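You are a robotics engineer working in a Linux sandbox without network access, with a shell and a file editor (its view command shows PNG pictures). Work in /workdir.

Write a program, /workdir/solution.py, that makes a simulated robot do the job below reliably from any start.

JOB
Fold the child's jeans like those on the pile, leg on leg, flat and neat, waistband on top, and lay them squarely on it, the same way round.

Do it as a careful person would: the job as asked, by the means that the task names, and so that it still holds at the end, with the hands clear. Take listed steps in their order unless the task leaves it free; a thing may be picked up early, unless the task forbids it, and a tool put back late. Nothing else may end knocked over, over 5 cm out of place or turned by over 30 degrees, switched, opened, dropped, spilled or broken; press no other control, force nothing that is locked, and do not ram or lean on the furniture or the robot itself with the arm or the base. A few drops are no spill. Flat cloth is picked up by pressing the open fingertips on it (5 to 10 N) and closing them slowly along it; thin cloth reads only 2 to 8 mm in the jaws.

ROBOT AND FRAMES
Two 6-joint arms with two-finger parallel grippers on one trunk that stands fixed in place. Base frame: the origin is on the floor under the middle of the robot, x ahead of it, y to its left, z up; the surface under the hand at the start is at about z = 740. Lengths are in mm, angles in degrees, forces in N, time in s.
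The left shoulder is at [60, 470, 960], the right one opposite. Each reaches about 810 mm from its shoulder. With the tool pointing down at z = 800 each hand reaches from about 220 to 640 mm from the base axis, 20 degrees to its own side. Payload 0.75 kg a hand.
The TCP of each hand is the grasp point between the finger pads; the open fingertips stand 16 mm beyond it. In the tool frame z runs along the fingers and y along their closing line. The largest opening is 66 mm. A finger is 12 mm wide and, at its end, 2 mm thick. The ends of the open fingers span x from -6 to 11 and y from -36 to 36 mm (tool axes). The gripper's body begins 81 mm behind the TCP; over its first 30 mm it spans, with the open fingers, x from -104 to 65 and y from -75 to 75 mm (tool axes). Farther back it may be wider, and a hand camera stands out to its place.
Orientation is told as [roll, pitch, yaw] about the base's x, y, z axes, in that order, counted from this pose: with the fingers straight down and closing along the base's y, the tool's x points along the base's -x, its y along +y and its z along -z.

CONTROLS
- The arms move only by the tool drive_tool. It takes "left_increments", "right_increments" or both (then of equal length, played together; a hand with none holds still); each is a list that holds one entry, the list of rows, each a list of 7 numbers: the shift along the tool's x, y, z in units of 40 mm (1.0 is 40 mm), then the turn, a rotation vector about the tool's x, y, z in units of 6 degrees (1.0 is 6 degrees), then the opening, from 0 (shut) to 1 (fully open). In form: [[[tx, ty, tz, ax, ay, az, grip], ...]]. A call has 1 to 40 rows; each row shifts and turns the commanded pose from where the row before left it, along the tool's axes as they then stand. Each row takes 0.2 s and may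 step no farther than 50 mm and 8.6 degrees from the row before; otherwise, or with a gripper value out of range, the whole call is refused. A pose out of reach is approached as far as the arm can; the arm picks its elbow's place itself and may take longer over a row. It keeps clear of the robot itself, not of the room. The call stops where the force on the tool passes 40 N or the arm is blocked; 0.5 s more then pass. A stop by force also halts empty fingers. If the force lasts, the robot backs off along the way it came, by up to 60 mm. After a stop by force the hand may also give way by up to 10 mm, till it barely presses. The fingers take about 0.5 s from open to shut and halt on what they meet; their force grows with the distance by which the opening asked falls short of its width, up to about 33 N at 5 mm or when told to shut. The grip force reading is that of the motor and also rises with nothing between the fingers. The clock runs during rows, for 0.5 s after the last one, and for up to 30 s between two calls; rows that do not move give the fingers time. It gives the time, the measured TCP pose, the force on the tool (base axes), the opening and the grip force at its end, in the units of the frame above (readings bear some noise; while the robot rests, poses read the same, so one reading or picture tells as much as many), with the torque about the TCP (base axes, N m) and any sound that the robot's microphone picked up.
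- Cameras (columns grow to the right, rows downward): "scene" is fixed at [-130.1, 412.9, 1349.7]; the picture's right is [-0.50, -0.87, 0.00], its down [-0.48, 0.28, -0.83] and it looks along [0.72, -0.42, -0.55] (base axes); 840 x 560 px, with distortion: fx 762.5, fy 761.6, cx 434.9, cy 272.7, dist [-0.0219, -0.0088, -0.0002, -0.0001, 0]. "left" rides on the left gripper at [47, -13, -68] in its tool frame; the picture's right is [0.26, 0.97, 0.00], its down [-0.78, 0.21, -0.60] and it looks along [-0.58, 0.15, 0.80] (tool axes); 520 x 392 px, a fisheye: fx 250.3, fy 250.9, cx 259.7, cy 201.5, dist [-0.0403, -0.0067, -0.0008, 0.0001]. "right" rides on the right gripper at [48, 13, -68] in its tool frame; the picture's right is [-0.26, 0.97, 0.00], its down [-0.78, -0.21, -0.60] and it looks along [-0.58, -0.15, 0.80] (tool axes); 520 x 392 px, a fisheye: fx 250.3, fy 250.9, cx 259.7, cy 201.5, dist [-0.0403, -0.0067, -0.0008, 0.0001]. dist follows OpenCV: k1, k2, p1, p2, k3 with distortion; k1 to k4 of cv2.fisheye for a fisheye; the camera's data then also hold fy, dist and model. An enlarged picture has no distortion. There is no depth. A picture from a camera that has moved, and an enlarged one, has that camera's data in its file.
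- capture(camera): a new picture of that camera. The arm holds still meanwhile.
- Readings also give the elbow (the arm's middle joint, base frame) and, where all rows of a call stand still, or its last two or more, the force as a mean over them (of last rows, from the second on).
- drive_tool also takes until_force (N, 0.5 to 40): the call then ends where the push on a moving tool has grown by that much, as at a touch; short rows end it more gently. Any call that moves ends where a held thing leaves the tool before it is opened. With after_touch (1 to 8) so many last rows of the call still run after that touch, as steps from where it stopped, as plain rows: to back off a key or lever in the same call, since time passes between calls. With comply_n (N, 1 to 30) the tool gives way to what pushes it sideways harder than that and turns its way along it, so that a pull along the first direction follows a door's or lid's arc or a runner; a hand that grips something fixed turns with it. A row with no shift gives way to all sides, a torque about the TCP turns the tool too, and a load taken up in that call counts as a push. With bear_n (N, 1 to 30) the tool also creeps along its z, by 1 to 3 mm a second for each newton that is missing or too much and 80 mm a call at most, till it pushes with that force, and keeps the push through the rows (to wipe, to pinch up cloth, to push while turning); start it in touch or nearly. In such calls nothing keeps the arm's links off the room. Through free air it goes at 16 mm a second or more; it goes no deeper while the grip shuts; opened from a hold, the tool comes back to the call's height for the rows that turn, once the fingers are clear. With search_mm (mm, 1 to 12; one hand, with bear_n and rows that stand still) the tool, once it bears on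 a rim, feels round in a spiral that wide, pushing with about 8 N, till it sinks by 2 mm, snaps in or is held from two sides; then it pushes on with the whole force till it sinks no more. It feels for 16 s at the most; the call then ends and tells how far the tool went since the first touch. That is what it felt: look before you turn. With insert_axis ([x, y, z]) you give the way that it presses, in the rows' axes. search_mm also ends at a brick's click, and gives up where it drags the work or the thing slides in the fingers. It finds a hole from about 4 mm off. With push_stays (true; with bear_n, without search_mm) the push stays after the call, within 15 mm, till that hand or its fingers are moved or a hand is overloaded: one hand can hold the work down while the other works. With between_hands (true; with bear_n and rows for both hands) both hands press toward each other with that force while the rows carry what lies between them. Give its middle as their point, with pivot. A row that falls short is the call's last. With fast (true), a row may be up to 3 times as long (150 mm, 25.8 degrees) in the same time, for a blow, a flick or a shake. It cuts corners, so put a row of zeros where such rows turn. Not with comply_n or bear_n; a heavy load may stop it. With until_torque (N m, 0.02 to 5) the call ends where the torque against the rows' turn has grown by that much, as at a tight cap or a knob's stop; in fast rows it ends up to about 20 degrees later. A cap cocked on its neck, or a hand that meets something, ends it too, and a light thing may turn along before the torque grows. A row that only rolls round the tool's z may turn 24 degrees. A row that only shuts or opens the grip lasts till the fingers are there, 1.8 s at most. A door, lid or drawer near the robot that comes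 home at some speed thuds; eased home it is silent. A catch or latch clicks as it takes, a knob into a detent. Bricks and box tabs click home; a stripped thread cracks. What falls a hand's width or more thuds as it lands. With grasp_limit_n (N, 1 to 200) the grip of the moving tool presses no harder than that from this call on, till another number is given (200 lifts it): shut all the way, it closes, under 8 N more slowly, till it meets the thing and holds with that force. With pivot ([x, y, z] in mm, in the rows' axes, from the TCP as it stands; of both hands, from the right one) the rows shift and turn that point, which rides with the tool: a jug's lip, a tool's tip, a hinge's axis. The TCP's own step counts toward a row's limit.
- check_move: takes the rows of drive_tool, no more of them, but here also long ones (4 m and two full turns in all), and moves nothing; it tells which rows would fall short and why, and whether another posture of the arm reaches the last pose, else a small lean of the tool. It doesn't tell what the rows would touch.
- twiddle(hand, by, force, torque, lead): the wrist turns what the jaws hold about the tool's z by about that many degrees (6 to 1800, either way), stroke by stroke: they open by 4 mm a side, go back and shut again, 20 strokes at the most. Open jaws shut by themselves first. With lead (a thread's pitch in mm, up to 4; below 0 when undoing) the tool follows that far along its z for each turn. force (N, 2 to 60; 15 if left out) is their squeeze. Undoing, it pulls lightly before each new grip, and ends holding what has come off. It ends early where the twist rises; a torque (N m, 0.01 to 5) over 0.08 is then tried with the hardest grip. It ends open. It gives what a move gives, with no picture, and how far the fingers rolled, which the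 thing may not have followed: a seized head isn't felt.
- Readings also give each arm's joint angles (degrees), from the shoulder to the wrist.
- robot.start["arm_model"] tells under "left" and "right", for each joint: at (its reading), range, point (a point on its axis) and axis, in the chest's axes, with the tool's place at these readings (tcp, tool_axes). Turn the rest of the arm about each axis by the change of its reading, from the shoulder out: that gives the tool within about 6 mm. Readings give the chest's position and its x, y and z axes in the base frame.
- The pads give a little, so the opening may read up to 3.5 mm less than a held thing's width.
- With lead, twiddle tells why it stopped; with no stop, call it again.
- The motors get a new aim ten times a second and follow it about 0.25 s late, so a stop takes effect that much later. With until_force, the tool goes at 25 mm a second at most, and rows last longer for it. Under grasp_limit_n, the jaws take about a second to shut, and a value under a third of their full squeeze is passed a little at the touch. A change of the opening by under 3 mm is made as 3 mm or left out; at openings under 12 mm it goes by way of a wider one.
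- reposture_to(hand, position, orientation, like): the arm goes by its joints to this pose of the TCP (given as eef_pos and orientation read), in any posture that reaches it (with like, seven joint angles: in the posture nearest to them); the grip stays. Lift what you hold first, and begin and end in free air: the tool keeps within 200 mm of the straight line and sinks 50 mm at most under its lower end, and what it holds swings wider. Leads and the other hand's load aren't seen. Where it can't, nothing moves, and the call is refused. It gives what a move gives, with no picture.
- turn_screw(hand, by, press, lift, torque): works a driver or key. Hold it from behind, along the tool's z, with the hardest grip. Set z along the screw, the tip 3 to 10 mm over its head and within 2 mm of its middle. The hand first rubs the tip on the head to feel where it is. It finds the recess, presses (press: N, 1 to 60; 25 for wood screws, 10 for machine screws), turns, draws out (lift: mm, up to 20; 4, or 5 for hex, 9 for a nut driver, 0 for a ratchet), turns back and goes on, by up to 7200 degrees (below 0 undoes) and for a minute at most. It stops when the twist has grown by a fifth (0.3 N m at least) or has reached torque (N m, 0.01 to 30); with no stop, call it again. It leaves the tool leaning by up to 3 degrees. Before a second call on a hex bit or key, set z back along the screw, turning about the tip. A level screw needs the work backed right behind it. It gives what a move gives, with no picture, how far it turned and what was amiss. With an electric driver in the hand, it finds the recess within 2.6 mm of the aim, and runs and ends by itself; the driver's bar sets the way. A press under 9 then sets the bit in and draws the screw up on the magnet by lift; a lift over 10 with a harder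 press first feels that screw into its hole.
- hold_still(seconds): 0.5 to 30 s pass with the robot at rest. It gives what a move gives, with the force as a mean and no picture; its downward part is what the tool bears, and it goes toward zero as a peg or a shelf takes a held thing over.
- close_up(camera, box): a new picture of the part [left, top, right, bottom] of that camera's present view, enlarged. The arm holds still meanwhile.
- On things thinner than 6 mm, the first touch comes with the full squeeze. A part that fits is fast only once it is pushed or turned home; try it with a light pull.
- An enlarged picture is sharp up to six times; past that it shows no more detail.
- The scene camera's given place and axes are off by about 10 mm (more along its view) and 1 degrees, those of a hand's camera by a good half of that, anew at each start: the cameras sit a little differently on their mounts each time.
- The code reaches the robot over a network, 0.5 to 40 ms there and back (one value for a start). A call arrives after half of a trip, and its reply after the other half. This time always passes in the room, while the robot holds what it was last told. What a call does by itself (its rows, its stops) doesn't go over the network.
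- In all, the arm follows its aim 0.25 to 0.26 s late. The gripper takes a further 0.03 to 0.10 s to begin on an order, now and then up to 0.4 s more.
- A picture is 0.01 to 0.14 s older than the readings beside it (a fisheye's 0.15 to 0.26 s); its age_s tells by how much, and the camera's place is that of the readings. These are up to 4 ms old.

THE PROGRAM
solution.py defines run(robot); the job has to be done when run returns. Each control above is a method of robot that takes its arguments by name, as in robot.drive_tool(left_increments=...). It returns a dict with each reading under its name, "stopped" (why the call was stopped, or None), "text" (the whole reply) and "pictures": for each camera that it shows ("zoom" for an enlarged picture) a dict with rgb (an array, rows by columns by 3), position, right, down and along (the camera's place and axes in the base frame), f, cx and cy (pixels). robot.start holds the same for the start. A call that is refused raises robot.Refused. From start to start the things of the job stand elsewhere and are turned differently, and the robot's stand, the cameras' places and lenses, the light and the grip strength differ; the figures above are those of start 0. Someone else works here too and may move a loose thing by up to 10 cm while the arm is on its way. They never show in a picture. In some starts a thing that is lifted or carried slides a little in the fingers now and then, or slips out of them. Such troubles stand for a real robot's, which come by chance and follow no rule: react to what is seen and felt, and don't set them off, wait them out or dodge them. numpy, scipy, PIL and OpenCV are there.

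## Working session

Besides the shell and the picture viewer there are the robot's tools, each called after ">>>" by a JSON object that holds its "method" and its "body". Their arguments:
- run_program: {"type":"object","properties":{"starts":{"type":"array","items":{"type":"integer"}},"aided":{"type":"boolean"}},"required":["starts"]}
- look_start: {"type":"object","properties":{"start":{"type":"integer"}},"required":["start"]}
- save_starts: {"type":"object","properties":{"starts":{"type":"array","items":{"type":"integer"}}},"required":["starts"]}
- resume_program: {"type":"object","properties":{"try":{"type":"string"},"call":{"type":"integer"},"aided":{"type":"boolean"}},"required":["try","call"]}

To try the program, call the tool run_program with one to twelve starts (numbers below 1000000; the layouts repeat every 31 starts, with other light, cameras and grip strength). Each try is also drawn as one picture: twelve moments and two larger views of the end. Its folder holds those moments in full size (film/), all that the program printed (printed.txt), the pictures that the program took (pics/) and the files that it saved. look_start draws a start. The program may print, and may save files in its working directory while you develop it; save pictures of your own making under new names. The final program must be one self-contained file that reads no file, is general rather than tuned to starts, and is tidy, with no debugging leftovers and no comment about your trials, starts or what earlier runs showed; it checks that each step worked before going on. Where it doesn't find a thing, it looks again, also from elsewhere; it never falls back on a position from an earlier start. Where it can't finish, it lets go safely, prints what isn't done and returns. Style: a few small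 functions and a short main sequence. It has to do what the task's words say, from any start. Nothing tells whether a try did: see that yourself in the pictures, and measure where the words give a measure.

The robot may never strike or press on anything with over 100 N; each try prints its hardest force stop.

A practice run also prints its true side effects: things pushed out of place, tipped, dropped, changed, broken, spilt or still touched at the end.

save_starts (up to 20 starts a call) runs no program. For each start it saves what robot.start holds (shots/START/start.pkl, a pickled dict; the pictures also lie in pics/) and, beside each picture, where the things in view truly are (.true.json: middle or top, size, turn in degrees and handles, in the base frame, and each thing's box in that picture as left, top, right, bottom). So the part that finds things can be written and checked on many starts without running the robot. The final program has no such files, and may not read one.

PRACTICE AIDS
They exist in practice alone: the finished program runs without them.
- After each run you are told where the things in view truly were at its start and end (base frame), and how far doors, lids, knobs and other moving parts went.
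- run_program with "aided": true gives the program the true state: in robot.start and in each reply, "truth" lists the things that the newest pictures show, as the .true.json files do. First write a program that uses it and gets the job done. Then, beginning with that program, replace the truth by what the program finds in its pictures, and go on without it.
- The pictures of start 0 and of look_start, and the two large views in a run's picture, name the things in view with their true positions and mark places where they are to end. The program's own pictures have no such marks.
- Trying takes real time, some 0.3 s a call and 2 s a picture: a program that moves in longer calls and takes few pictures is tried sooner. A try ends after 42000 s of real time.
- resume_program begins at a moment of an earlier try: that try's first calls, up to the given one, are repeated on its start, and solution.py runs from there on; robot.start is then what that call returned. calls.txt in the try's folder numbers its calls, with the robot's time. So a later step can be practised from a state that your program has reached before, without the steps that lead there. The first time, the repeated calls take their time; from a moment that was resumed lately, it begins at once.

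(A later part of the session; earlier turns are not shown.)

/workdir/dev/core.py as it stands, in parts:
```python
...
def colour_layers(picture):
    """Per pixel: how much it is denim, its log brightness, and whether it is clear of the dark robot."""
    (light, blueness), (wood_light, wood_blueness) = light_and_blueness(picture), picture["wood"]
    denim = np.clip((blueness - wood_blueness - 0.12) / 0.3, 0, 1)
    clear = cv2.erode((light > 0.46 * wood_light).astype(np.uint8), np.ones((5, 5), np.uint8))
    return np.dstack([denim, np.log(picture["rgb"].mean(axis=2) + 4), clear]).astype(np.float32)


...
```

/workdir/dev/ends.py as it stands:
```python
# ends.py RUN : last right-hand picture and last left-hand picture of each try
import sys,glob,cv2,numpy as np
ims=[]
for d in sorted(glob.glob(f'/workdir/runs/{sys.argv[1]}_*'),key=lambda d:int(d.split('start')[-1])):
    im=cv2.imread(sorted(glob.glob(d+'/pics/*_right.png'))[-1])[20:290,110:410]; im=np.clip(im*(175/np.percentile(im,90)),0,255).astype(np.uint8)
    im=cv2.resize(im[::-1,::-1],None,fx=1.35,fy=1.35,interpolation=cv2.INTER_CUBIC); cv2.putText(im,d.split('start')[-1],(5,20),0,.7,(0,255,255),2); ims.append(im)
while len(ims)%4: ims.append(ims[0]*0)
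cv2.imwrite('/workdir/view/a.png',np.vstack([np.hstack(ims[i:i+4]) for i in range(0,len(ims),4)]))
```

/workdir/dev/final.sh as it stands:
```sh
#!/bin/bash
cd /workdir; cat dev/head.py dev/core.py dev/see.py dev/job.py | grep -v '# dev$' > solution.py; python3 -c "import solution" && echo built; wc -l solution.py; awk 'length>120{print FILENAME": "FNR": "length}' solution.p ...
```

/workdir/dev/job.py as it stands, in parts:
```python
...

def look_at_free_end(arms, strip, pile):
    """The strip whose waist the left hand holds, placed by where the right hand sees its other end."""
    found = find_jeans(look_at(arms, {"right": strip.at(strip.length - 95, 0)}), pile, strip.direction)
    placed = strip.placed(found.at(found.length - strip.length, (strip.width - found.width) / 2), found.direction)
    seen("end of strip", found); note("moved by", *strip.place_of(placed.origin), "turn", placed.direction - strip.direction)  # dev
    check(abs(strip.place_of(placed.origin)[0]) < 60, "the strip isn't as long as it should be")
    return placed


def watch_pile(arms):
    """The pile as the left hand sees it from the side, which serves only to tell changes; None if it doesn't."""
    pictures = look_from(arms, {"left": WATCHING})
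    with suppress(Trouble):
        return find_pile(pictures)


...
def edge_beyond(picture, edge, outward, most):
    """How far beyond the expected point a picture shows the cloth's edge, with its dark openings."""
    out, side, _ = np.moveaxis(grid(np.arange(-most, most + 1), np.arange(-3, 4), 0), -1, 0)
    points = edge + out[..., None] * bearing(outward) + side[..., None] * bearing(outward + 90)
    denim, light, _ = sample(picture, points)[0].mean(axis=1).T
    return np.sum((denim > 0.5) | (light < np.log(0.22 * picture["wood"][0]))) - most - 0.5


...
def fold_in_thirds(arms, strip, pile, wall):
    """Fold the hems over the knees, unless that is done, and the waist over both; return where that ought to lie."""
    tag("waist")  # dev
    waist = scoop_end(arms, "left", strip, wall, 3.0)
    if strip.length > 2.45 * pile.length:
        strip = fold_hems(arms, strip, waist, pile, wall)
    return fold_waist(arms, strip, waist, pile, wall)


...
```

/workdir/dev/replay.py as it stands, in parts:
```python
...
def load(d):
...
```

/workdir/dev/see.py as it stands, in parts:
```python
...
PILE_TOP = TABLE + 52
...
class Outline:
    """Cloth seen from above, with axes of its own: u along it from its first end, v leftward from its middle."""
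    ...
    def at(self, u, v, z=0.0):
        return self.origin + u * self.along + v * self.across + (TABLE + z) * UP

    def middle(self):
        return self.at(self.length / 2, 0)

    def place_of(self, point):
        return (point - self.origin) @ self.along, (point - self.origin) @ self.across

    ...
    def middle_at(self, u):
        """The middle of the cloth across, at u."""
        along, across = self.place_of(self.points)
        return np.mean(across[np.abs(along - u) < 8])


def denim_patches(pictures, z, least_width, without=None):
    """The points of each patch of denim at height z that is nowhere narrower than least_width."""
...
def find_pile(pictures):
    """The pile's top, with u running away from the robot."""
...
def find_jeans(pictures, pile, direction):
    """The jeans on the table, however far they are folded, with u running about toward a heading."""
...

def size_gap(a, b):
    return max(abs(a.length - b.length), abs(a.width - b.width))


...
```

```bash
cd /workdir/dev; cat > rest.py <<'E'
from replay import *
from multiprocessing import Pool
def one(d):
    P,errors=load(d); s=int(d.split('start')[-1])
    low=lambda p:p['position'][2]<895 and abs(p['right'][2])>0.7
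    iL=[i for i,p in enumerate(P) if low(p) and p['hand']=='left' and i>15]; iR=[i for i,p in enumerate(P) if low(p) and p['hand']=='right' and i>15]
    i=iR[0]; k=max(j for j in range(3,i) if [p['hand'] for p in P[j-3:j+1]]==['left','right','left','right'] and all(p['position'][2]>950 for p in P[j-3:j+1]))
    pile=find_pile(P[14:16]); strip=find_jeans(P[k-3:k+1],pile,-90)
    j=iR[-1]  # before the packet scoop; j-1 left, j-3,j-2 packet, j-4 watch, j-6,j-5 pile
    pile2=find_pile(P[j-6:j-4]); packet=find_jeans(P[j-3:j-1],pile2,-90)
    for p in P: p.pop('layers')
    pickle.dump(dict(waist=P[k+1],strip=strip,pile=pile2,pilepics=P[j-6:j-4],packet=packet,packetpics=P[j-3:j-1],scoop=P[j],end=P[-2:],tail=[(p['n'],p['hand']) for p in P[j-6:]]),open(f'/tmp/rest_{s}.pkl','wb'))
if __name__=='__main__':
    D=[os.path.basename(d) for r in '043 044 045 047 050 051'.split() for d in sorted(glob.glob(f'/workdir/runs/{r}_*'))]
    with Pool(2) as pool: pool.map(one,D,1)
E
time OMP_NUM_THREADS=1 OPENBLAS_NUM_THREADS=1 python3 rest.py
cat > rest2.py <<'E'
from replay import *
R=[]
for f in sorted(glob.glob('/tmp/rest_*.pkl')):
    s=int(f[10:-4]); D=pickle.load(open(f,'rb'))
    for p in [D['waist'],D['scoop'],*D['end']]: p['layers']=colour_layers(p)
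    def near_side(p,o,u):
        a,b=o.place_of(o.points); lo=np.percentile(b[np.abs(a-u)<8],1); return edge_beyond(p,o.at(u,lo,4),o.direction-90,30)
    st,pk,pile=D['strip'],D['packet'],D['pile']
    Q=min(denim_patches(D['end'],PILE_TOP+33,100),key=lambda q:q[:,1].mean()); u,v=pile.place_of(Q); o=Outline(Q,pile.direction)
    R.append([s,s%31,near_side(D['waist'],st,25),near_side(D['scoop'],pk,pk.length-60),pk.length,pk.width,pile.middle()[0],pile.direction,-np.percentile(u,1),np.percentile(u,99)-pile.length,-np.percentile(v,1)-pile.width/2,np.percentile(v,99)-pile.width/2,*np.subtract(pile.place_of(o.middle()),(pile.length/2,0)),o.direction-pile.direction])
R=np.array(R); np.set_printoptions(threshold=10000); pickle.dump(R,open('/tmp/R.pkl','wb'))
print('start L waistside pkside pkL pkW pilex piledir | over near far right left | du dv turn'); print(R[np.lexsort((R[:,0],R[:,6]))].round().astype(int)); print(R.mean(0),R.std(0),R.min(0),R.max(0),sep='\n')
E
python3 rest2.py
```

```text
start L waistside pkside pkL pkW pilex piledir | over near far right left | du dv turn
[[2085    8    0   30  243  171  343   11   -4    0   -5   -8    2   -1    1]
 [2054    8   10   30  236  175  343   12  -10    4   -7   -2    7    3    1]
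 [2069   23   18   30  238  174  344   12   -5   -4  -10    1    1    6   -1]
 [2100   23   14   12  243  154  346   11   -1   -2  -13   -7   -1    3    0]
 [2131   23    8   30  241  165  346   12   -1   -1  -13   -2    0    5    1]
 [2098   21    4   22  239  167  359    7    0   -2  -10   -3   -1    4    1]
 [2067   21    4   30  240  173  362    7   -3    2  -12    1    3    7    0]
 [2073   27   16   24  242  174  372   11  -10    4  -10    0    7    5   -1]
 [2135   27    6   30  237  176  372   11   -8    1   -6   -1    4    2    2]
 [2104   27   12   30  238  180  373   11   -6    3   -9    0    5    4    2]
 [2106   29   -6   30  239  166  377    0   -9    0  -10   -3    4    5    1]
 [2075   29   14   28  239  165  377   -1  -11    3  -11   -2    8    5    1]
 [2072   26    2   30  243  169  377   17    1   -8  -11   -7   -3    3    0]
 [2134   26    4   30  247  169  378   17   -8    4  -10   -8    7    2   -1]
 [2103   26    2   28  241  172  379   17   -6    0  -12    0    3    7   -1]
 [2111    3    4   30  244  167  390    4   -8    5   -8   -6    7    2    0]
 [2049    3    2   30  246  159  391    4    3   -4   -5  -11   -3   -2    0]
 [2080    3    0   30  245  157  391    4    0   -1   -4  -11    0   -3    0]
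 [2053    7   10   30  238  165  396   28  -14    7  -12   -4   11    4   -1]
 [2084    7   14   30  246  169  396   28   -8    4   -7   -8    6    0    0]
 [2055    9   14   30  248  170  400  -19    2    1   -7   -3    0    2    0]
 [2086    9    8   30  244  171  400  -20    0    0   -7   -2    1    4   -2]
 [2114    6   14   30  250  170  400   11    4    1   -8   -5   -2    2    1]
 [2083    6    6   30  246  166  400   11  -10    5  -11   -4    8    4    0]
 [2052    6    2   30  243  165  401   11   -6    3  -12   -5    5    4    0]
 [2108    0    4   30  240  165  422    0   -5    5  -12    0    5    6    0]
 [2077    0   16   30  240  165  423    0    0    0  -12   -2    2    5   -1]
 [2112    4   16   28  237  168  426   27   -8    2  -12   -3    5    4    1]
 [2050    4    8   30  247  175  427   27    0   -4   -4   -4   -2    0   -1]
 [2081    4    4   30  244  169  428   27   -4    1   -7   -4    3    2   -2]
 [2096   19    0   26  242  167  434    7   -4    2  -10   -2    3    4    1]
 [2065   19   -6   30  238  168  434    8   -3   -1  -14    1    2    7    0]
 [2136   28    4   30  246  172  436    8   -2    1   -9   -2    2    4   -1]
 [2105   28   22   30  244  169  438    8   -9    8   -9   -5    9    2    1]
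 [2074   28   -4   28  238  166  438    8   -7    1  -14    0    5    7   -1]
 [2097   20   -2   30  245  169  454   13   -4    1  -10    0    3    5   -2]
 [2066   20   -2   18  244  175  455   12   -1   -1  -13    4    0    8    1]
 [2076   30   12   30  242  168  458   29    0   -1  -12   -1    0    6    0]
 [2107   30   12   20  240  167  458   29   -8    2  -12   -3    6    4    0]
 [2088   11   -4   30  239  168  460   -1  -14    4  -12    2    9    6    2]
 [2057   11  -10   30  242  163  460   -1   -7   -2  -14   -1    3    7    1]
 [2082    5    8   30  241  168  461  -24   -1   -1   -6   -7    0    0    0]
 [2051    5   14   30  242  173  463  -24   -7    2   -6   -4    6    1   -1]
 [2113    5    6   30  239  174  464  -24   -6   -2  -10   -2    2    5    2]
 [2102   25   10   30  239  164  470   -5  -11    5   -8   -4    8    3    3]
 [2071   25    6   30  242  166  470   -5   -6    2   -9   -4    4    3    0]
 [2089   12   -6   30  234  165  475   22   -5   -3  -13    0    1    7   -1]
 [2058   12    4   30  238  171  475   22   -2   -2  -12    0    0    6    1]
 [2062   16    4   30  241  162  478    0   -7    2  -10   -3    6    5    3]
 [2093   16   10   30  239  159  478    1   -9   -2  -11   -4    4    4    2]
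 [2060   14    0   22  242  172  490  -27    2   -6  -10    0   -4    5    1]
 [2091   14   -2   30  240  170  491  -27   -6   -1  -11    0    3    5    1]
 [2087   10   -4   16  244  164  493   -6   -3   -2  -11    0    2    5    1]
 [2056   10    0   22  244  163  495   -6   -5   -1  -10   -3    3    4    2]
 [2064   18    4   28  240  163  496   29   -7    2  -13   -6    4    3    1]
 [2095   18    2   30  241  173  497   29   -4   -2   -4   -5    2    0   -1]
 [2101   24   16   30  239  162  504    2   -4   -3   -5   -8    1   -1    0]
 [2099   22    2   30  242  166  505  -15   -3   -2   -7   -7    1    0    0]
 [2068   22    4   30  244  166  507  -15   -6    0  -10   -3    4    3    1]
 [2132   24   22   28  239  168  508    2   -5   -4  -12    3    1    8    1]
 [2070   24   12   30  238  170  508    2   -7   -3  -10    3    2    7    2]
 [2048    2    4   30  240  175  511    1   -4   -2   -8    3    2    6    1]
 [2079    2   16   30  242  176  513    1   -2   -5   -9    2   -1    6    1]
 [2110    2   28   30  245  176  516    1   -5    4   -9    3    6    6    2]
 [2063   17   -8   30  242  173  531  -14    0   -3   -9    2   -1    5    2]
 [2094   17    0   30  239  165  532  -14   -1   -7  -10    0   -4    4    3]
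 [2061   15    0   14  243  169  556  -10    0   -5   -7    3   -2    5   -1]
 [2092   15    4   30  244  167  559   -9   -7    3   -8    4    6    6    0]
 [2090   13    2   30  245  172  568    6   -8   13  -10   -1   11    4    1]
 [2059   13   14   30  243  171  569    6   -5    1   -9    2    3    6    0]
 [2078    1   10   30  247  173  606  -25   -5   11   -4    2    9    3    0]
 [2109    1  -12   30  243  171  608  -25   -4    2   -3   10    4    7    0]]
[2084.7   15.     5.8   28.8  241.7  168.5  448.1    3.7   -4.7    0.5   -9.5   -2.     3.     3.9    0.5]
[23.   9.2  7.8  4.   3.1  4.8 65.2 15.1  3.8  3.8  2.7  3.7  3.4  2.4  1.1]
[2048.     0.   -11.5   11.5  234.4  153.7  342.9  -27.1  -14.    -8.4  -14.1  -11.    -3.9   -3.1   -1.7]
[2136.    30.    27.5   30.5  250.2  179.6  608.3   29.3    4.4   12.9   -3.4   10.2   11.4    8.5    3.3]
real	3m47.088s
user	6m41.203s
sys	0m35.882s
```

```bash
cd /workdir/dev; cp job.py job_050.py; cp see.py see_050.py; python3 - <<'E'
s=open('job.py').read()
old=s[s.index('def look_at_free_end'):s.index('def watch_pile')]
print(old)
s=s.replace("""    placed = strip.placed(found.at(found.length - strip.length, (strip.width - found.width) / 2), found.direction)
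""","""    if full_length(strip, pile):
        aside = found.middle_at(found.length - 25) - strip.middle_at(strip.length - 25)
    else:
        aside = (strip.width - found.width) / 2
    placed = strip.placed(found.at(found.length - strip.length, aside), found.direction)
""")
assert s.count("    if strip.length > 2.45 * pile.length:\n")==1
s=s.replace("    if strip.length > 2.45 * pile.length:\n","    if full_length(strip, pile):\n")
open('job.py','w').write(s)
t=open('see.py').read()
t=t.replace('''def size_gap(a, b):''','''def full_length(strip, pile):
    """Whether the strip's hems are still to be folded over its knees."""
    return strip.length > 2.45 * pile.length


def size_gap(a, b):''')
open('see.py','w').write(t)
E
./final.sh; cd ..; diff dev/solution_050.py solution.py; cp solution.py dev/solution_052.py; python3 -c "print([(s,s%31) for s in [*range(2115,2131),2133,*range(2137,2180)]])"
```

```text
def look_at_free_end(arms, strip, pile):
    """The strip whose waist the left hand holds, placed by where the right hand sees its other end."""
    found = find_jeans(look_at(arms, {"right": strip.at(strip.length - 95, 0)}), pile, strip.direction)
    placed = strip.placed(found.at(found.length - strip.length, (strip.width - found.width) / 2), found.direction)
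    seen("end of strip", found); note("moved by", *strip.place_of(placed.origin), "turn", placed.direction - strip.direction)  # dev
    check(abs(strip.place_of(placed.origin)[0]) < 60, "the strip isn't as long as it should be")
    return placed



built
1014 solution.py
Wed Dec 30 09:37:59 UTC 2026
491a492,496
> def full_length(strip, pile):
>     """Whether the strip's hems are still to be folded over its knees."""
>     return strip.length > 2.45 * pile.length
> 
> 
573c578,582
<     placed = strip.placed(found.at(found.length - strip.length, (strip.width - found.width) / 2), found.direction)
---
>     if full_length(strip, pile):
>         aside = found.middle_at(found.length - 25) - strip.middle_at(strip.length - 25)
>     else:
>         aside = (strip.width - found.width) / 2
>     placed = strip.placed(found.at(found.length - strip.length, aside), found.direction)
908c917
<     if strip.length > 2.45 * pile.length:
---
>     if full_length(strip, pile):
[(2115, 7), (2116, 8), (2117, 9), (2118, 10), (2119, 11), (2120, 12), (2121, 13), (2122, 14), (2123, 15), (2124, 16), (2125, 17), (2126, 18), (2127, 19), (2128, 20), (2129, 21), (2130, 22), (2133, 25), (2137, 29), (2138, 30), (2139, 0), (2140, 1), (2141, 2), (2142, 3), (2143, 4), (2144, 5), (2145, 6), (2146, 7), (2147, 8), (2148, 9), (2149, 10), (2150, 11), (2151, 12), (2152, 13), (2153, 14), (2154, 15), (2155, 16), (2156, 17), (2157, 18), (2158, 19), (2159, 20), (2160, 21), (2161, 22), (2162, 23), (2163, 24), (2164, 25), (2165, 26), (2166, 27), (2167, 28), (2168, 29), (2169, 30), (2170, 0), (2171, 1), (2172, 2), (2173, 3), (2174, 4), (2175, 5), (2176, 6), (2177, 7), (2178, 8), (2179, 9)]
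```

>>> {"method": "run_program", "body": {"starts": [2115,2120,2126,2128,2137,2140,2142,2145,2162,2163,2166,2176]}}

```text
start 2115: the program ran to its end; ended at 178 s after 141 calls; force stops 0; side effects: none; picture: runs/053_start2115/film.png
truly, at the start (base frame, mm): small jeans middle [413.0, 95.0, 744.0], its own corners (two of the hem, then the upper outer ends) [[283.0, -252.0, 749.0], [653.0, -188.0, 749.0], [484.0, 437.0, 748.0], [236.0, 393.0, 751.0]], the middle of its top edge [358.0, 416.0, 742.0], 100% lying open; folded jeans middle [403.0, -388.0, 779.0], turned -63.0 degrees; pitcher middle [753.0, 510.0, 825.0], turned -99.0 degrees; folded jeans middle [399.0, -397.0, 753.0], turned -65.0 degrees
truly, at the end (base frame, mm): small jeans middle [413.0, -385.0, 807.0], its own corners (two of the hem, then the upper outer ends) [[406.0, -461.0, 820.0], [398.0, -458.0, 806.0], [513.0, -349.0, 832.0], [509.0, -374.0, 840.0]], the middle of its top edge [468.0, -266.0, 820.0], 24% lying open; folded jeans middle [403.0, -388.0, 779.0], turned -63.0 degrees; folded jeans middle [399.0, -397.0, 753.0], turned -65.0 degrees
Done

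start 2120: the program ran to its end; ended at 159 s after 123 calls; force stops 0; side effects: none; picture: runs/053_start2120/film.png
truly, at the start (base frame, mm): small jeans middle [408.0, 134.0, 744.0], its own corners (two of the hem, then the upper outer ends) [[180.0, -159.0, 749.0], [553.0, -207.0, 749.0], [576.0, 439.0, 748.0], [327.0, 471.0, 751.0]], the middle of its top edge [449.0, 456.0, 742.0], 100% lying open; pitcher middle [753.0, 510.0, 825.0], turned -99.0 degrees
truly, at the end (base frame, mm): small jeans middle [487.0, -402.0, 806.0], its own corners (two of the hem, then the upper outer ends) [[489.0, -493.0, 817.0], [483.0, -489.0, 802.0], [590.0, -370.0, 825.0], [576.0, -381.0, 835.0]], the middle of its top edge [535.0, -277.0, 816.0], 25% lying open; folded jeans middle [478.0, -403.0, 779.0], turned -68.0 degrees; folded jeans middle [473.0, -412.0, 753.0], turned -71.0 degrees; soap bar middle [762.0, -510.0, 754.0], turned -88.0 degrees
Done

start 2126: the program ran to its end; ended at 154 s after 119 calls; force stops 0; side effects: none; picture: runs/053_start2126/film.png
truly, at the start (base frame, mm): small jeans middle [414.0, 101.0, 744.0], its own corners (two of the hem, then the upper outer ends) [[188.0, -193.0, 749.0], [560.0, -239.0, 749.0], [580.0, 407.0, 748.0], [331.0, 438.0, 751.0]], the middle of its top edge [454.0, 424.0, 742.0], 100% lying open
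truly, at the end (base frame, mm): small jeans middle [508.0, -405.0, 806.0], its own corners (two of the hem, then the upper outer ends) [[511.0, -494.0, 821.0], [496.0, -483.0, 806.0], [608.0, -368.0, 822.0], [603.0, -392.0, 836.0]], the middle of its top edge [559.0, -284.0, 818.0], 24% lying open; folded jeans middle [500.0, -401.0, 779.0], turned -61.0 degrees; folded jeans middle [497.0, -410.0, 753.0], turned -64.0 degrees; soap bar middle [762.0, -510.0, 754.0], turned -88.0 degrees
Done

start 2128: the program ran to its end; ended at 158 s after 123 calls; force stops 0; side effects: none; picture: runs/053_start2128/film.png
truly, at the start (base frame, mm): small jeans middle [489.0, 148.0, 744.0], its own corners (two of the hem, then the upper outer ends) [[332.0, -187.0, 749.0], [706.0, -153.0, 749.0], [586.0, 483.0, 748.0], [336.0, 459.0, 751.0]], the middle of its top edge [459.0, 472.0, 742.0], 100% lying open
truly, at the end (base frame, mm): small jeans middle [465.0, -349.0, 806.0], its own corners (two of the hem, then the upper outer ends) [[446.0, -429.0, 820.0], [444.0, -424.0, 804.0], [571.0, -333.0, 824.0], [561.0, -361.0, 834.0]], the middle of its top edge [544.0, -246.0, 821.0], 24% lying open; folded jeans middle [458.0, -352.0, 779.0], turned -78.0 degrees; folded jeans middle [450.0, -360.0, 753.0], turned -80.0 degrees; soap bar middle [812.0, -460.0, 754.0], turned -88.0 degrees
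Done

start 2137: the program ran to its end; ended at 152 s after 119 calls; force stops 0; side effects: none; picture: runs/053_start2137/film.png
truly, at the start (base frame, mm): small jeans middle [459.0, 99.0, 744.0], its own corners (two of the hem, then the upper outer ends) [[297.0, -234.0, 749.0], [671.0, -205.0, 749.0], [561.0, 432.0, 748.0], [311.0, 412.0, 751.0]], the middle of its top edge [434.0, 423.0, 742.0], 100% lying open
truly, at the end (base frame, mm): small jeans middle [383.0, -413.0, 806.0], its own corners (two of the hem, then the upper outer ends) [[340.0, -482.0, 818.0], [332.0, -481.0, 805.0], [487.0, -433.0, 824.0], [474.0, -438.0, 837.0]], the middle of its top edge [483.0, -321.0, 812.0], 23% lying open; folded jeans middle [377.0, -412.0, 779.0], turned -91.0 degrees; folded jeans middle [374.0, -416.0, 753.0], turned -94.0 degrees
Done

start 2140: the program ran to its end; ended at 154 s after 120 calls; force stops 0; side effects: none; picture: runs/053_start2140/film.png
truly, at the start (base frame, mm): small jeans middle [474.0, 106.0, 744.0], its own corners (two of the hem, then the upper outer ends) [[275.0, -206.0, 749.0], [650.0, -220.0, 749.0], [613.0, 426.0, 748.0], [362.0, 434.0, 751.0]], the middle of its top edge [486.0, 431.0, 742.0], 100% lying open
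truly, at the end (base frame, mm): small jeans middle [622.0, -381.0, 806.0], its own corners (two of the hem, then the upper outer ends) [[568.0, -441.0, 818.0], [574.0, -426.0, 802.0], [721.0, -433.0, 831.0], [699.0, -452.0, 843.0]], the middle of its top edge [755.0, -353.0, 821.0], 25% lying open; folded jeans middle [611.0, -384.0, 779.0], turned -115.0 degrees; folded jeans middle [605.0, -389.0, 753.0], turned -118.0 degrees; soap bar middle [862.0, -510.0, 754.0], turned -88.0 degrees
Done

start 2142: the program ran to its end; ended at 166 s after 129 calls; force stops 0; side effects: none; picture: runs/053_start2142/film.png
truly, at the start (base frame, mm): small jeans middle [441.0, 149.0, 744.0], its own corners (two of the hem, then the upper outer ends) [[307.0, -196.0, 749.0], [677.0, -137.0, 749.0], [516.0, 490.0, 748.0], [268.0, 449.0, 751.0]], the middle of its top edge [390.0, 470.0, 742.0], 100% lying open; folded jeans middle [396.0, -327.0, 779.0], turned -87.0 degrees; folded jeans middle [389.0, -330.0, 753.0], turned -89.0 degrees
truly, at the end (base frame, mm): small jeans middle [408.0, -334.0, 806.0], its own corners (two of the hem, then the upper outer ends) [[377.0, -410.0, 822.0], [372.0, -407.0, 805.0], [512.0, -343.0, 824.0], [498.0, -360.0, 836.0]], the middle of its top edge [500.0, -243.0, 818.0], 23% lying open; folded jeans middle [396.0, -327.0, 779.0], turned -87.0 degrees; folded jeans middle [389.0, -330.0, 753.0], turned -89.0 degrees
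Done

start 2145: the program ran to its end; ended at 167 s after 135 calls; force stops 0; side effects: none; picture: runs/053_start2145/film.png
truly, at the start (base frame, mm): small jeans middle [382.0, 108.0, 744.0], its own corners (two of the hem, then the upper outer ends) [[207.0, -218.0, 749.0], [582.0, -204.0, 749.0], [497.0, 437.0, 748.0], [246.0, 427.0, 751.0]], the middle of its top edge [370.0, 433.0, 742.0], 100% lying open; folded jeans middle [412.0, -351.0, 779.0], turned -79.0 degrees; folded jeans middle [404.0, -358.0, 753.0], turned -82.0 degrees; pitcher middle [703.0, 510.0, 825.0], turned -99.0 degrees
truly, at the end (base frame, mm): small jeans middle [426.0, -354.0, 806.0], its own corners (two of the hem, then the upper outer ends) [[392.0, -428.0, 820.0], [396.0, -429.0, 804.0], [530.0, -349.0, 822.0], [515.0, -372.0, 835.0]], the middle of its top edge [506.0, -257.0, 819.0], 24% lying open; folded jeans middle [412.0, -351.0, 779.0], turned -79.0 degrees; folded jeans middle [404.0, -358.0, 753.0], turned -82.0 degrees; soap bar middle [712.0, -510.0, 754.0], turned -88.0 degrees
Done

start 2162: the program ran to its end; ended at 153 s after 119 calls; force stops 0; side effects: none; picture: runs/053_start2162/film.png
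truly, at the start (base frame, mm): small jeans middle [377.0, 112.0, 744.0], its own corners (two of the hem, then the upper outer ends) [[205.0, -216.0, 749.0], [580.0, -198.0, 749.0], [489.0, 442.0, 748.0], [238.0, 430.0, 751.0]], the middle of its top edge [362.0, 437.0, 742.0], 100% lying open; pitcher middle [703.0, 510.0, 825.0], turned -99.0 degrees; folded jeans middle [347.0, -407.0, 779.0], turned -79.0 degrees
truly, at the end (base frame, mm): small jeans middle [351.0, -402.0, 806.0], its own corners (two of the hem, then the upper outer ends) [[327.0, -469.0, 813.0], [322.0, -468.0, 803.0], [458.0, -407.0, 823.0], [445.0, -416.0, 837.0]], the middle of its top edge [433.0, -300.0, 818.0], 23% lying open; folded jeans middle [347.0, -407.0, 779.0], turned -80.0 degrees; folded jeans middle [339.0, -414.0, 753.0], turned -82.0 degrees; soap bar middle [712.0, -510.0, 754.0], turned -88.0 degrees
Done

start 2163: the program ran to its end; ended at 164 s after 134 calls; force stops 0; side effects: none; picture: runs/053_start2163/film.png
truly, at the start (base frame, mm): small jeans middle [449.0, 132.0, 744.0], its own corners (two of the hem, then the upper outer ends) [[218.0, -158.0, 749.0], [590.0, -210.0, 749.0], [620.0, 436.0, 748.0], [371.0, 470.0, 751.0]], the middle of its top edge [494.0, 454.0, 742.0], 100% lying open
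truly, at the end (base frame, mm): small jeans middle [519.0, -348.0, 806.0], its own corners (two of the hem, then the upper outer ends) [[472.0, -423.0, 820.0], [464.0, -423.0, 803.0], [631.0, -350.0, 823.0], [620.0, -374.0, 839.0]], the middle of its top edge [622.0, -263.0, 823.0], 24% lying open; folded jeans middle [513.0, -346.0, 779.0], turned -88.0 degrees; folded jeans middle [507.0, -348.0, 753.0], turned -91.0 degrees; soap bar middle [812.0, -510.0, 754.0], turned -88.0 degrees
Done

start 2166: the program ran to its end; ended at 159 s after 120 calls; force stops 0; side effects: none; picture: runs/053_start2166/film.png
truly, at the start (base frame, mm): small jeans middle [404.0, 141.0, 744.0], its own corners (two of the hem, then the upper outer ends) [[184.0, -157.0, 749.0], [558.0, -196.0, 749.0], [564.0, 451.0, 748.0], [314.0, 476.0, 751.0]], the middle of its top edge [437.0, 464.0, 742.0], 100% lying open; folded jeans middle [372.0, -398.0, 779.0], turned -80.0 degrees; folded jeans middle [364.0, -405.0, 753.0], turned -83.0 degrees
truly, at the end (base frame, mm): small jeans middle [387.0, -399.0, 806.0], its own corners (two of the hem, then the upper outer ends) [[360.0, -488.0, 822.0], [349.0, -476.0, 804.0], [494.0, -384.0, 824.0], [482.0, -409.0, 835.0]], the middle of its top edge [469.0, -295.0, 819.0], 24% lying open; folded jeans middle [372.0, -398.0, 779.0], turned -80.0 degrees; folded jeans middle [364.0, -405.0, 753.0], turned -83.0 degrees
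Done

start 2176: the program ran to its end; ended at 157 s after 120 calls; force stops 0; side effects: none; picture: runs/053_start2176/film.png
truly, at the start (base frame, mm): small jeans middle [382.0, 108.0, 744.0], its own corners (two of the hem, then the upper outer ends) [[207.0, -218.0, 749.0], [582.0, -204.0, 749.0], [497.0, 437.0, 748.0], [246.0, 427.0, 751.0]], the middle of its top edge [370.0, 433.0, 742.0], 100% lying open; folded jeans middle [412.0, -351.0, 779.0], turned -79.0 degrees; folded jeans middle [404.0, -358.0, 753.0], turned -82.0 degrees; pitcher middle [703.0, 510.0, 825.0], turned -99.0 degrees
truly, at the end (base frame, mm): small jeans middle [421.0, -353.0, 806.0], its own corners (two of the hem, then the upper outer ends) [[402.0, -427.0, 822.0], [401.0, -428.0, 806.0], [523.0, -354.0, 823.0], [512.0, -373.0, 834.0]], the middle of its top edge [504.0, -256.0, 818.0], 24% lying open; folded jeans middle [412.0, -351.0, 779.0], turned -79.0 degrees; folded jeans middle [404.0, -358.0, 753.0], turned -82.0 degrees; soap bar middle [712.0, -510.0, 754.0], turned -88.0 degrees
Done
```

```bash
cd /workdir/dev; cmp ../solution.py solution_052.py && echo same; cat j2.py; python3 j2.py <<'E'
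2115 413 -385 406 -461 398 -458 513 -349 509 -374 468 -266 403 -388 -63
2120 487 -402 489 -493 483 -489 590 -370 576 -381 535 -277 478 -403 -68
2126 508 -405 511 -494 496 -483 608 -368 603 -392 559 -284 500 -401 -61
2128 465 -349 446 -429 444 -424 571 -333 561 -361 544 -246 458 -352 -78
2137 383 -413 340 -482 332 -481 487 -433 474 -438 483 -321 377 -412 -91
2140 622 -381 568 -441 574 -426 721 -433 699 -452 755 -353 611 -384 -115
2142 408 -334 377 -410 372 -407 512 -343 498 -360 500 -243 396 -327 -87
2145 426 -354 392 -428 396 -429 530 -349 515 -372 506 -257 412 -351 -79
2162 351 -402 327 -469 322 -468 458 -407 445 -416 433 -300 347 -407 -80
2163 519 -348 472 -423 464 -423 631 -350 620 -374 622 -263 513 -346 -88
2166 387 -399 360 -488 349 -476 494 -384 482 -409 469 -295 372 -398 -80
2176 421 -353 402 -427 401 -428 523 -354 512 -373 504 -256 412 -351 -79
E
python3 lat.py 053 | tail -3; python3 obl.py 053 0 12; cp ../view/a.png ../view/b.png; python3 ends.py 053
```

```text
same
# j2.py : lines "start  mid hem hem waist waist neck  pile x y yaw" (x y pairs)
import sys,numpy as np
REF=np.array([(8,-4),(-24,-85),(-26,-79),(116,-18),(102,-31),(110,83)])
for l in sys.stdin:
    n=[float(x) for x in l.split()]
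    if not n: continue
    P=np.array(n[1:13]).reshape(6,2)-n[13:15]; a=np.radians(n[15]+90); Q=P@[[np.cos(a),-np.sin(a)],[np.sin(a),np.cos(a)]]
    print(int(n[0]),Q.round().astype(int).tolist(),'worst',round(np.abs(Q-REF).max()))
2115 [[10, -2], [-30, -66], [-36, -60], [116, -15], [101, -36], [113, 79]] worst 19
2120 [[9, -2], [-24, -88], [-28, -82], [116, -11], [99, -16], [100, 95]] worst 15
2126 [[5, -7], [-35, -87], [-43, -70], [110, -23], [94, -42], [108, 74]] worst 17
2128 [[7, 1], [-28, -73], [-29, -68], [114, -5], [99, -30], [106, 86]] worst 13
2137 [[6, -1], [-36, -71], [-44, -70], [110, -19], [97, -24], [104, 93]] worst 18
2140 [[9, 7], [-15, -70], [-16, -54], [120, 2], [108, -24], [117, 89]] worst 25
2142 [[12, -8], [-23, -82], [-28, -79], [115, -22], [100, -38], [108, 78]] worst 7
2145 [[13, -6], [-34, -72], [-31, -74], [116, -21], [97, -40], [110, 74]] worst 13
2162 [[5, 4], [-30, -58], [-35, -56], [109, -19], [95, -26], [103, 90]] worst 27
2163 [[6, -2], [-44, -76], [-52, -75], [118, -8], [106, -32], [112, 79]] worst 26
2166 [[15, -4], [-27, -87], [-36, -73], [123, -7], [106, -30], [113, 85]] worst 11
2176 [[8, -4], [-24, -73], [-25, -73], [108, -24], [94, -41], [108, 76]] worst 12
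near far mid heading start L
[(114, 2120, 12, 1, 200), (100, 2166, 27, 1, 211), (99, 2142, 3, 2, 313), (98, 2128, 20, 1, 336), (97, 2115, 7, 3, 291), (96, 2162, 23, 1, 200), (94, 2126, 18, 1, 219), (94, 2145, 6, 2, 209), (94, 2176, 6, 1, 212), (92, 2137, 29, 1, 310), (85, 2140, 1, 1, 294), (84, 2163, 24, 2, 223)]Traceback (most recent call last):
  File "/workdir/dev/lat.py", line 28, in <module>
    R=np.array(sorted(R)); np.set_printoptions(threshold=10000); print('near far mid heading start L'); print(R.round().astype(int)[[*range(6),*range(-14,0)]]); print(R.mean(0),R.std(0))
                                                                                                              ~~~~~~~~~~~~~~~~~~~~~^^^^^^^^^^^^^^^^^^^^^^^^^^^
IndexError: index -14 is out of bounds for axis 0 with size 12
```

View /workdir/view/a.png

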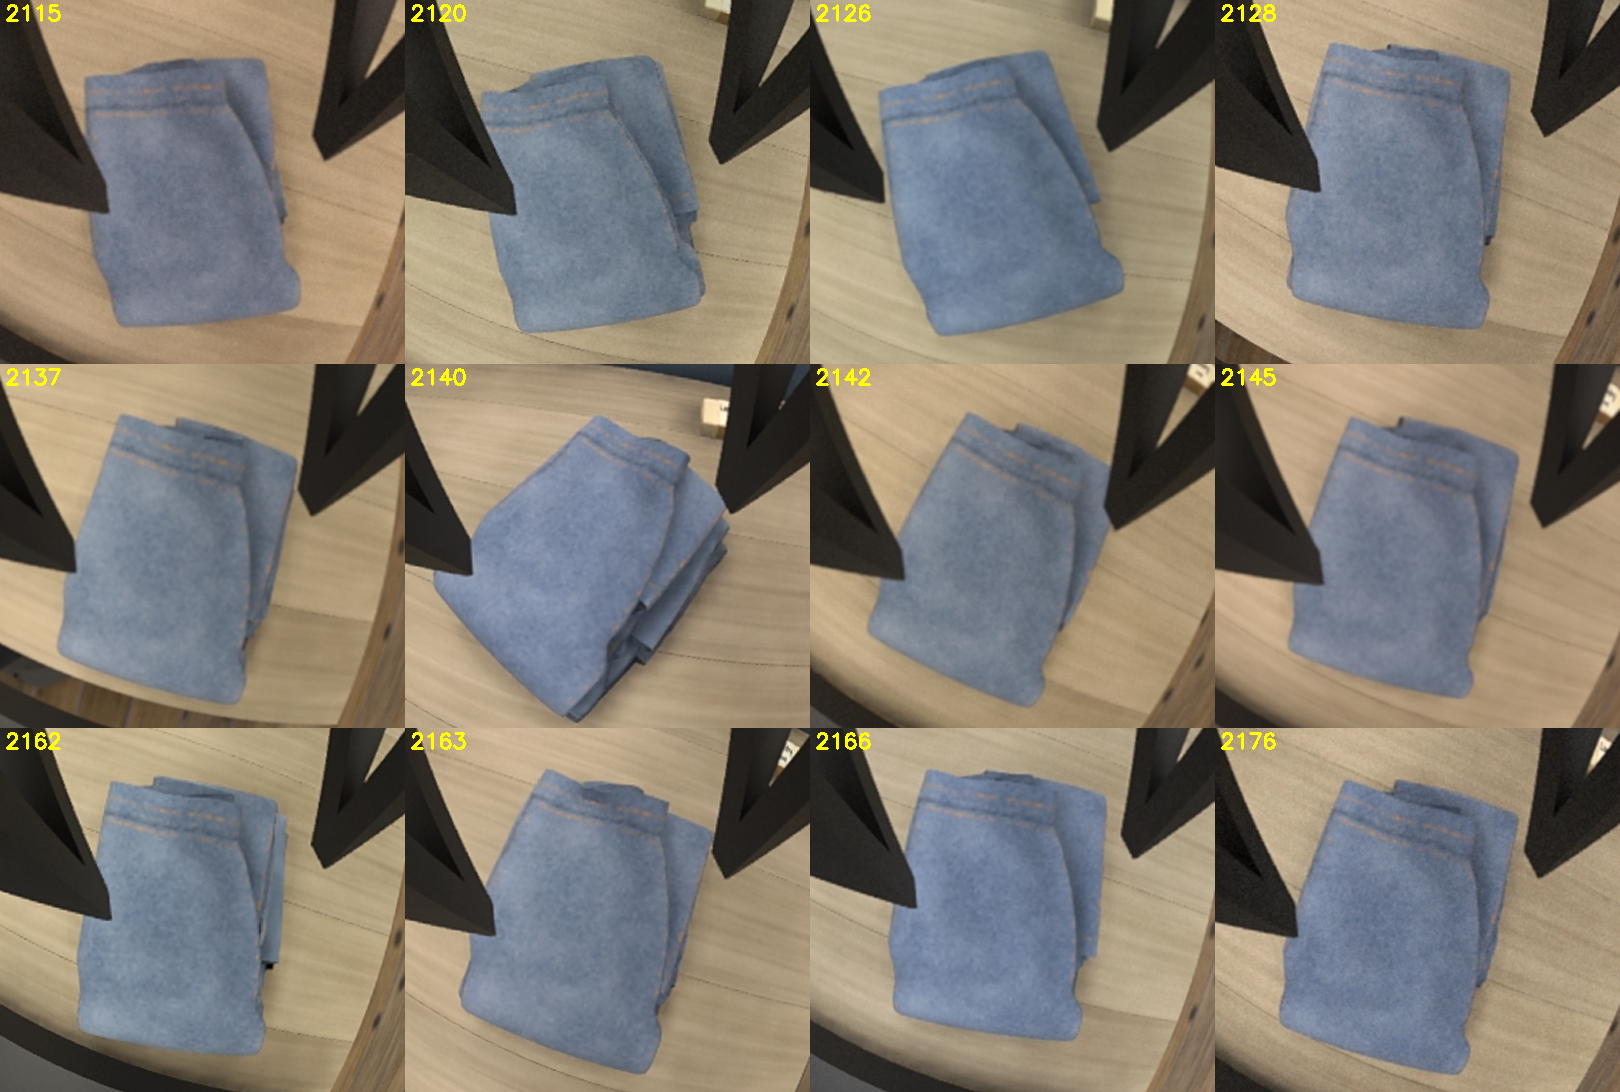

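View /workdir/view/b.png

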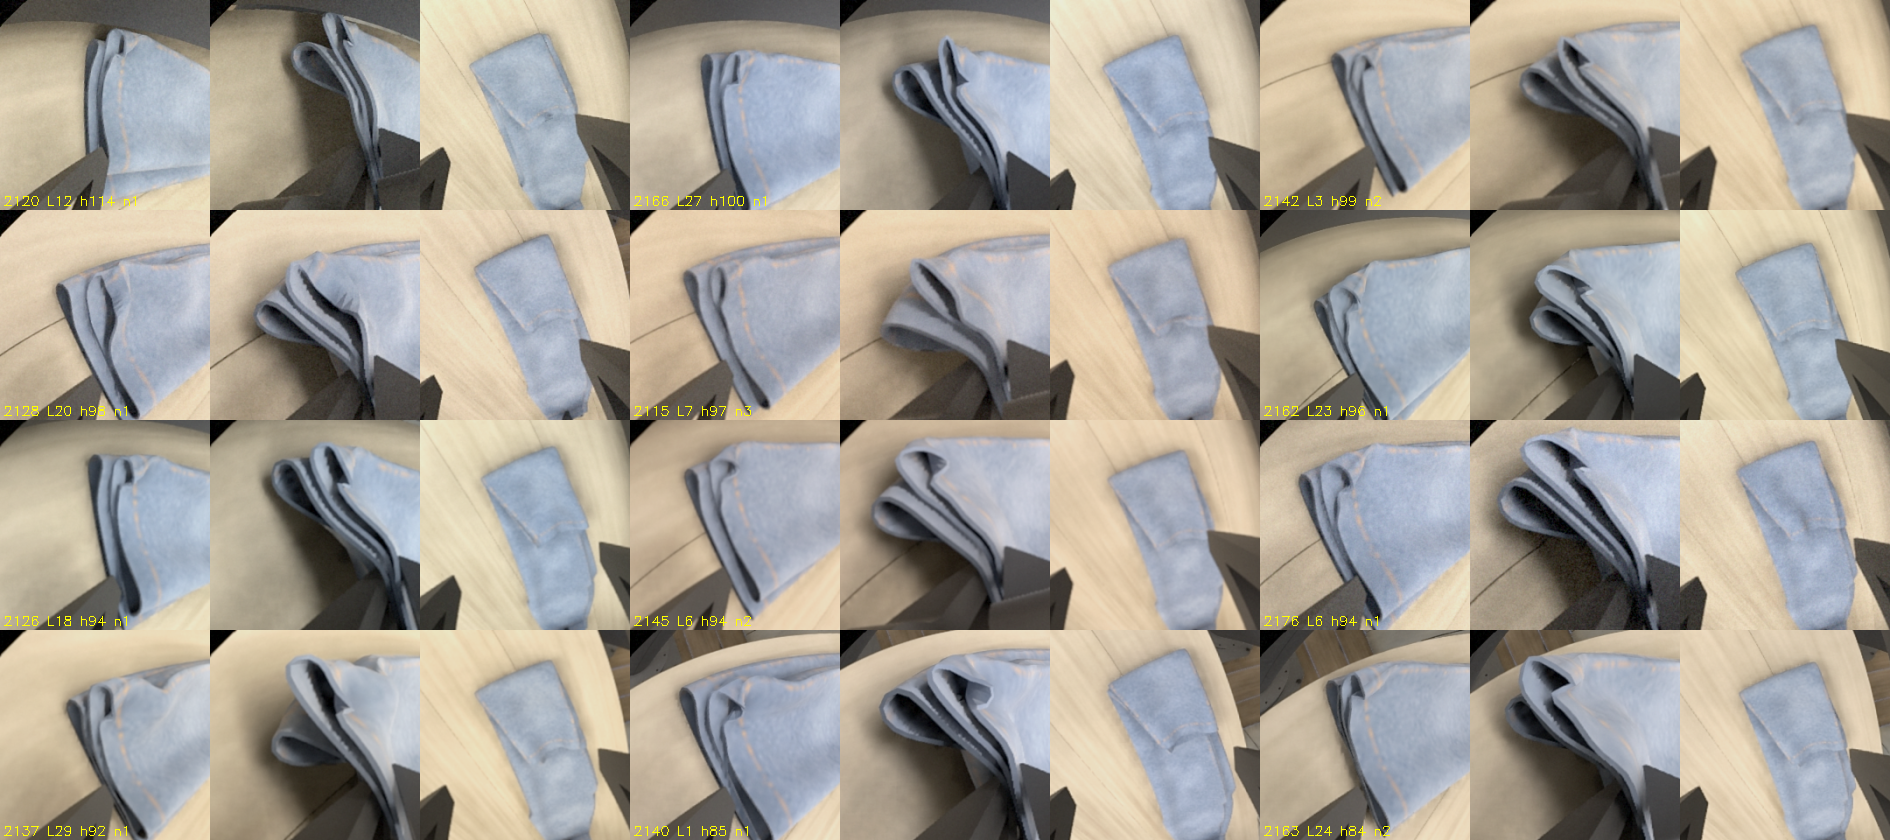

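```bash
cd /workdir/dev; sed -i "s/\[\[\*range(6),\*range(-14,0)\]\]//" lat.py; python3 lat.py 053; rm /tmp/rest_*.pkl; sed -i "s/'043 044 045 047 050 051'.split()/sys.argv[1].split(',')/" rest.py; OMP_NUM_THREADS=1 OPENBLAS_NUM_THREADS=1 python3 rest.py 053; python3 rest2.py
```

```text
near far mid heading start L
[[  48  -64   -8   89 2137   29]
 [  51  -63   -6   99 2128   20]
 [  52  -69   -8   82 2140    1]
 [  53  -66   -6   99 2166   27]
 [  54  -59   -2   98 2115    7]
 [  55  -69   -7  115 2120   12]
 [  55  -61   -3   98 2162   23]
 [  56  -62   -3   95 2126   18]
 [  59  -58    0  101 2142    3]
 [  59  -55    2   85 2163   24]
 [  62  -50    6   93 2176    6]
 [  66  -51    8   93 2145    6]]
[  55.8  -60.6   -2.4   95.7 2143.3   14.7] [ 4.8  6.   5.1  8.1 18.8  9.5]
start L waistside pkside pkL pkW pilex piledir | over near far right left | du dv turn
[[2162   23   10   18  240  159  345   11    1   -2  -13   -1   -1    6    2]
 [2166   27    8   28  242  176  373   11  -13    5   -6    0    9    3    1]
 [2137   29    0   30  238  167  377    0   -4   -3  -10    0    0    5    2]
 [2142    3   12   30  242  164  391    4   -7    5   -8   -7    6    1    0]
 [2115    7    4   30  244  167  399   28   -6    0  -10   -5    4    3   -3]
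 [2176    6   18   30  247  167  401   11   -2    3  -10   -5    4    2   -2]
 [2145    6    4   30  243  166  402   11  -11    6  -10   -6    9    2   -2]
 [2128   20    4   28  242  169  455   13   -4    0  -12    1    2    7    0]
 [2120   12   -2   30  236  177  474   22   -5    0   -9    3    2    6    3]
 [2126   18    2   30  242  166  496   29   -4   -5   -5   -8    0   -2    0]
 [2163   24    4   30  238  173  508    1   -8    1   -9    1    5    5   -1]
 [2140    1    0   30  248  174  609  -26   -2    7   -4    4    6    4    0]]
[2143.3   14.7    5.2   29.1  241.7  168.8  435.7    9.5   -5.4    1.4   -8.8   -2.     3.9    3.5    0. ]
[18.8  9.5  5.4  3.3  3.3  5.  71.9 14.   3.7  3.5  2.6  3.9  3.2  2.3  1.5]
[2115.     1.    -2.5   18.5  235.7  158.9  344.9  -26.   -12.9   -4.7  -13.1   -8.3   -1.2   -1.6   -2.6]
[2176.    29.    17.5   30.5  247.8  177.1  608.8   28.9    1.     7.2   -3.6    4.2    9.2    6.9    3.1]
```

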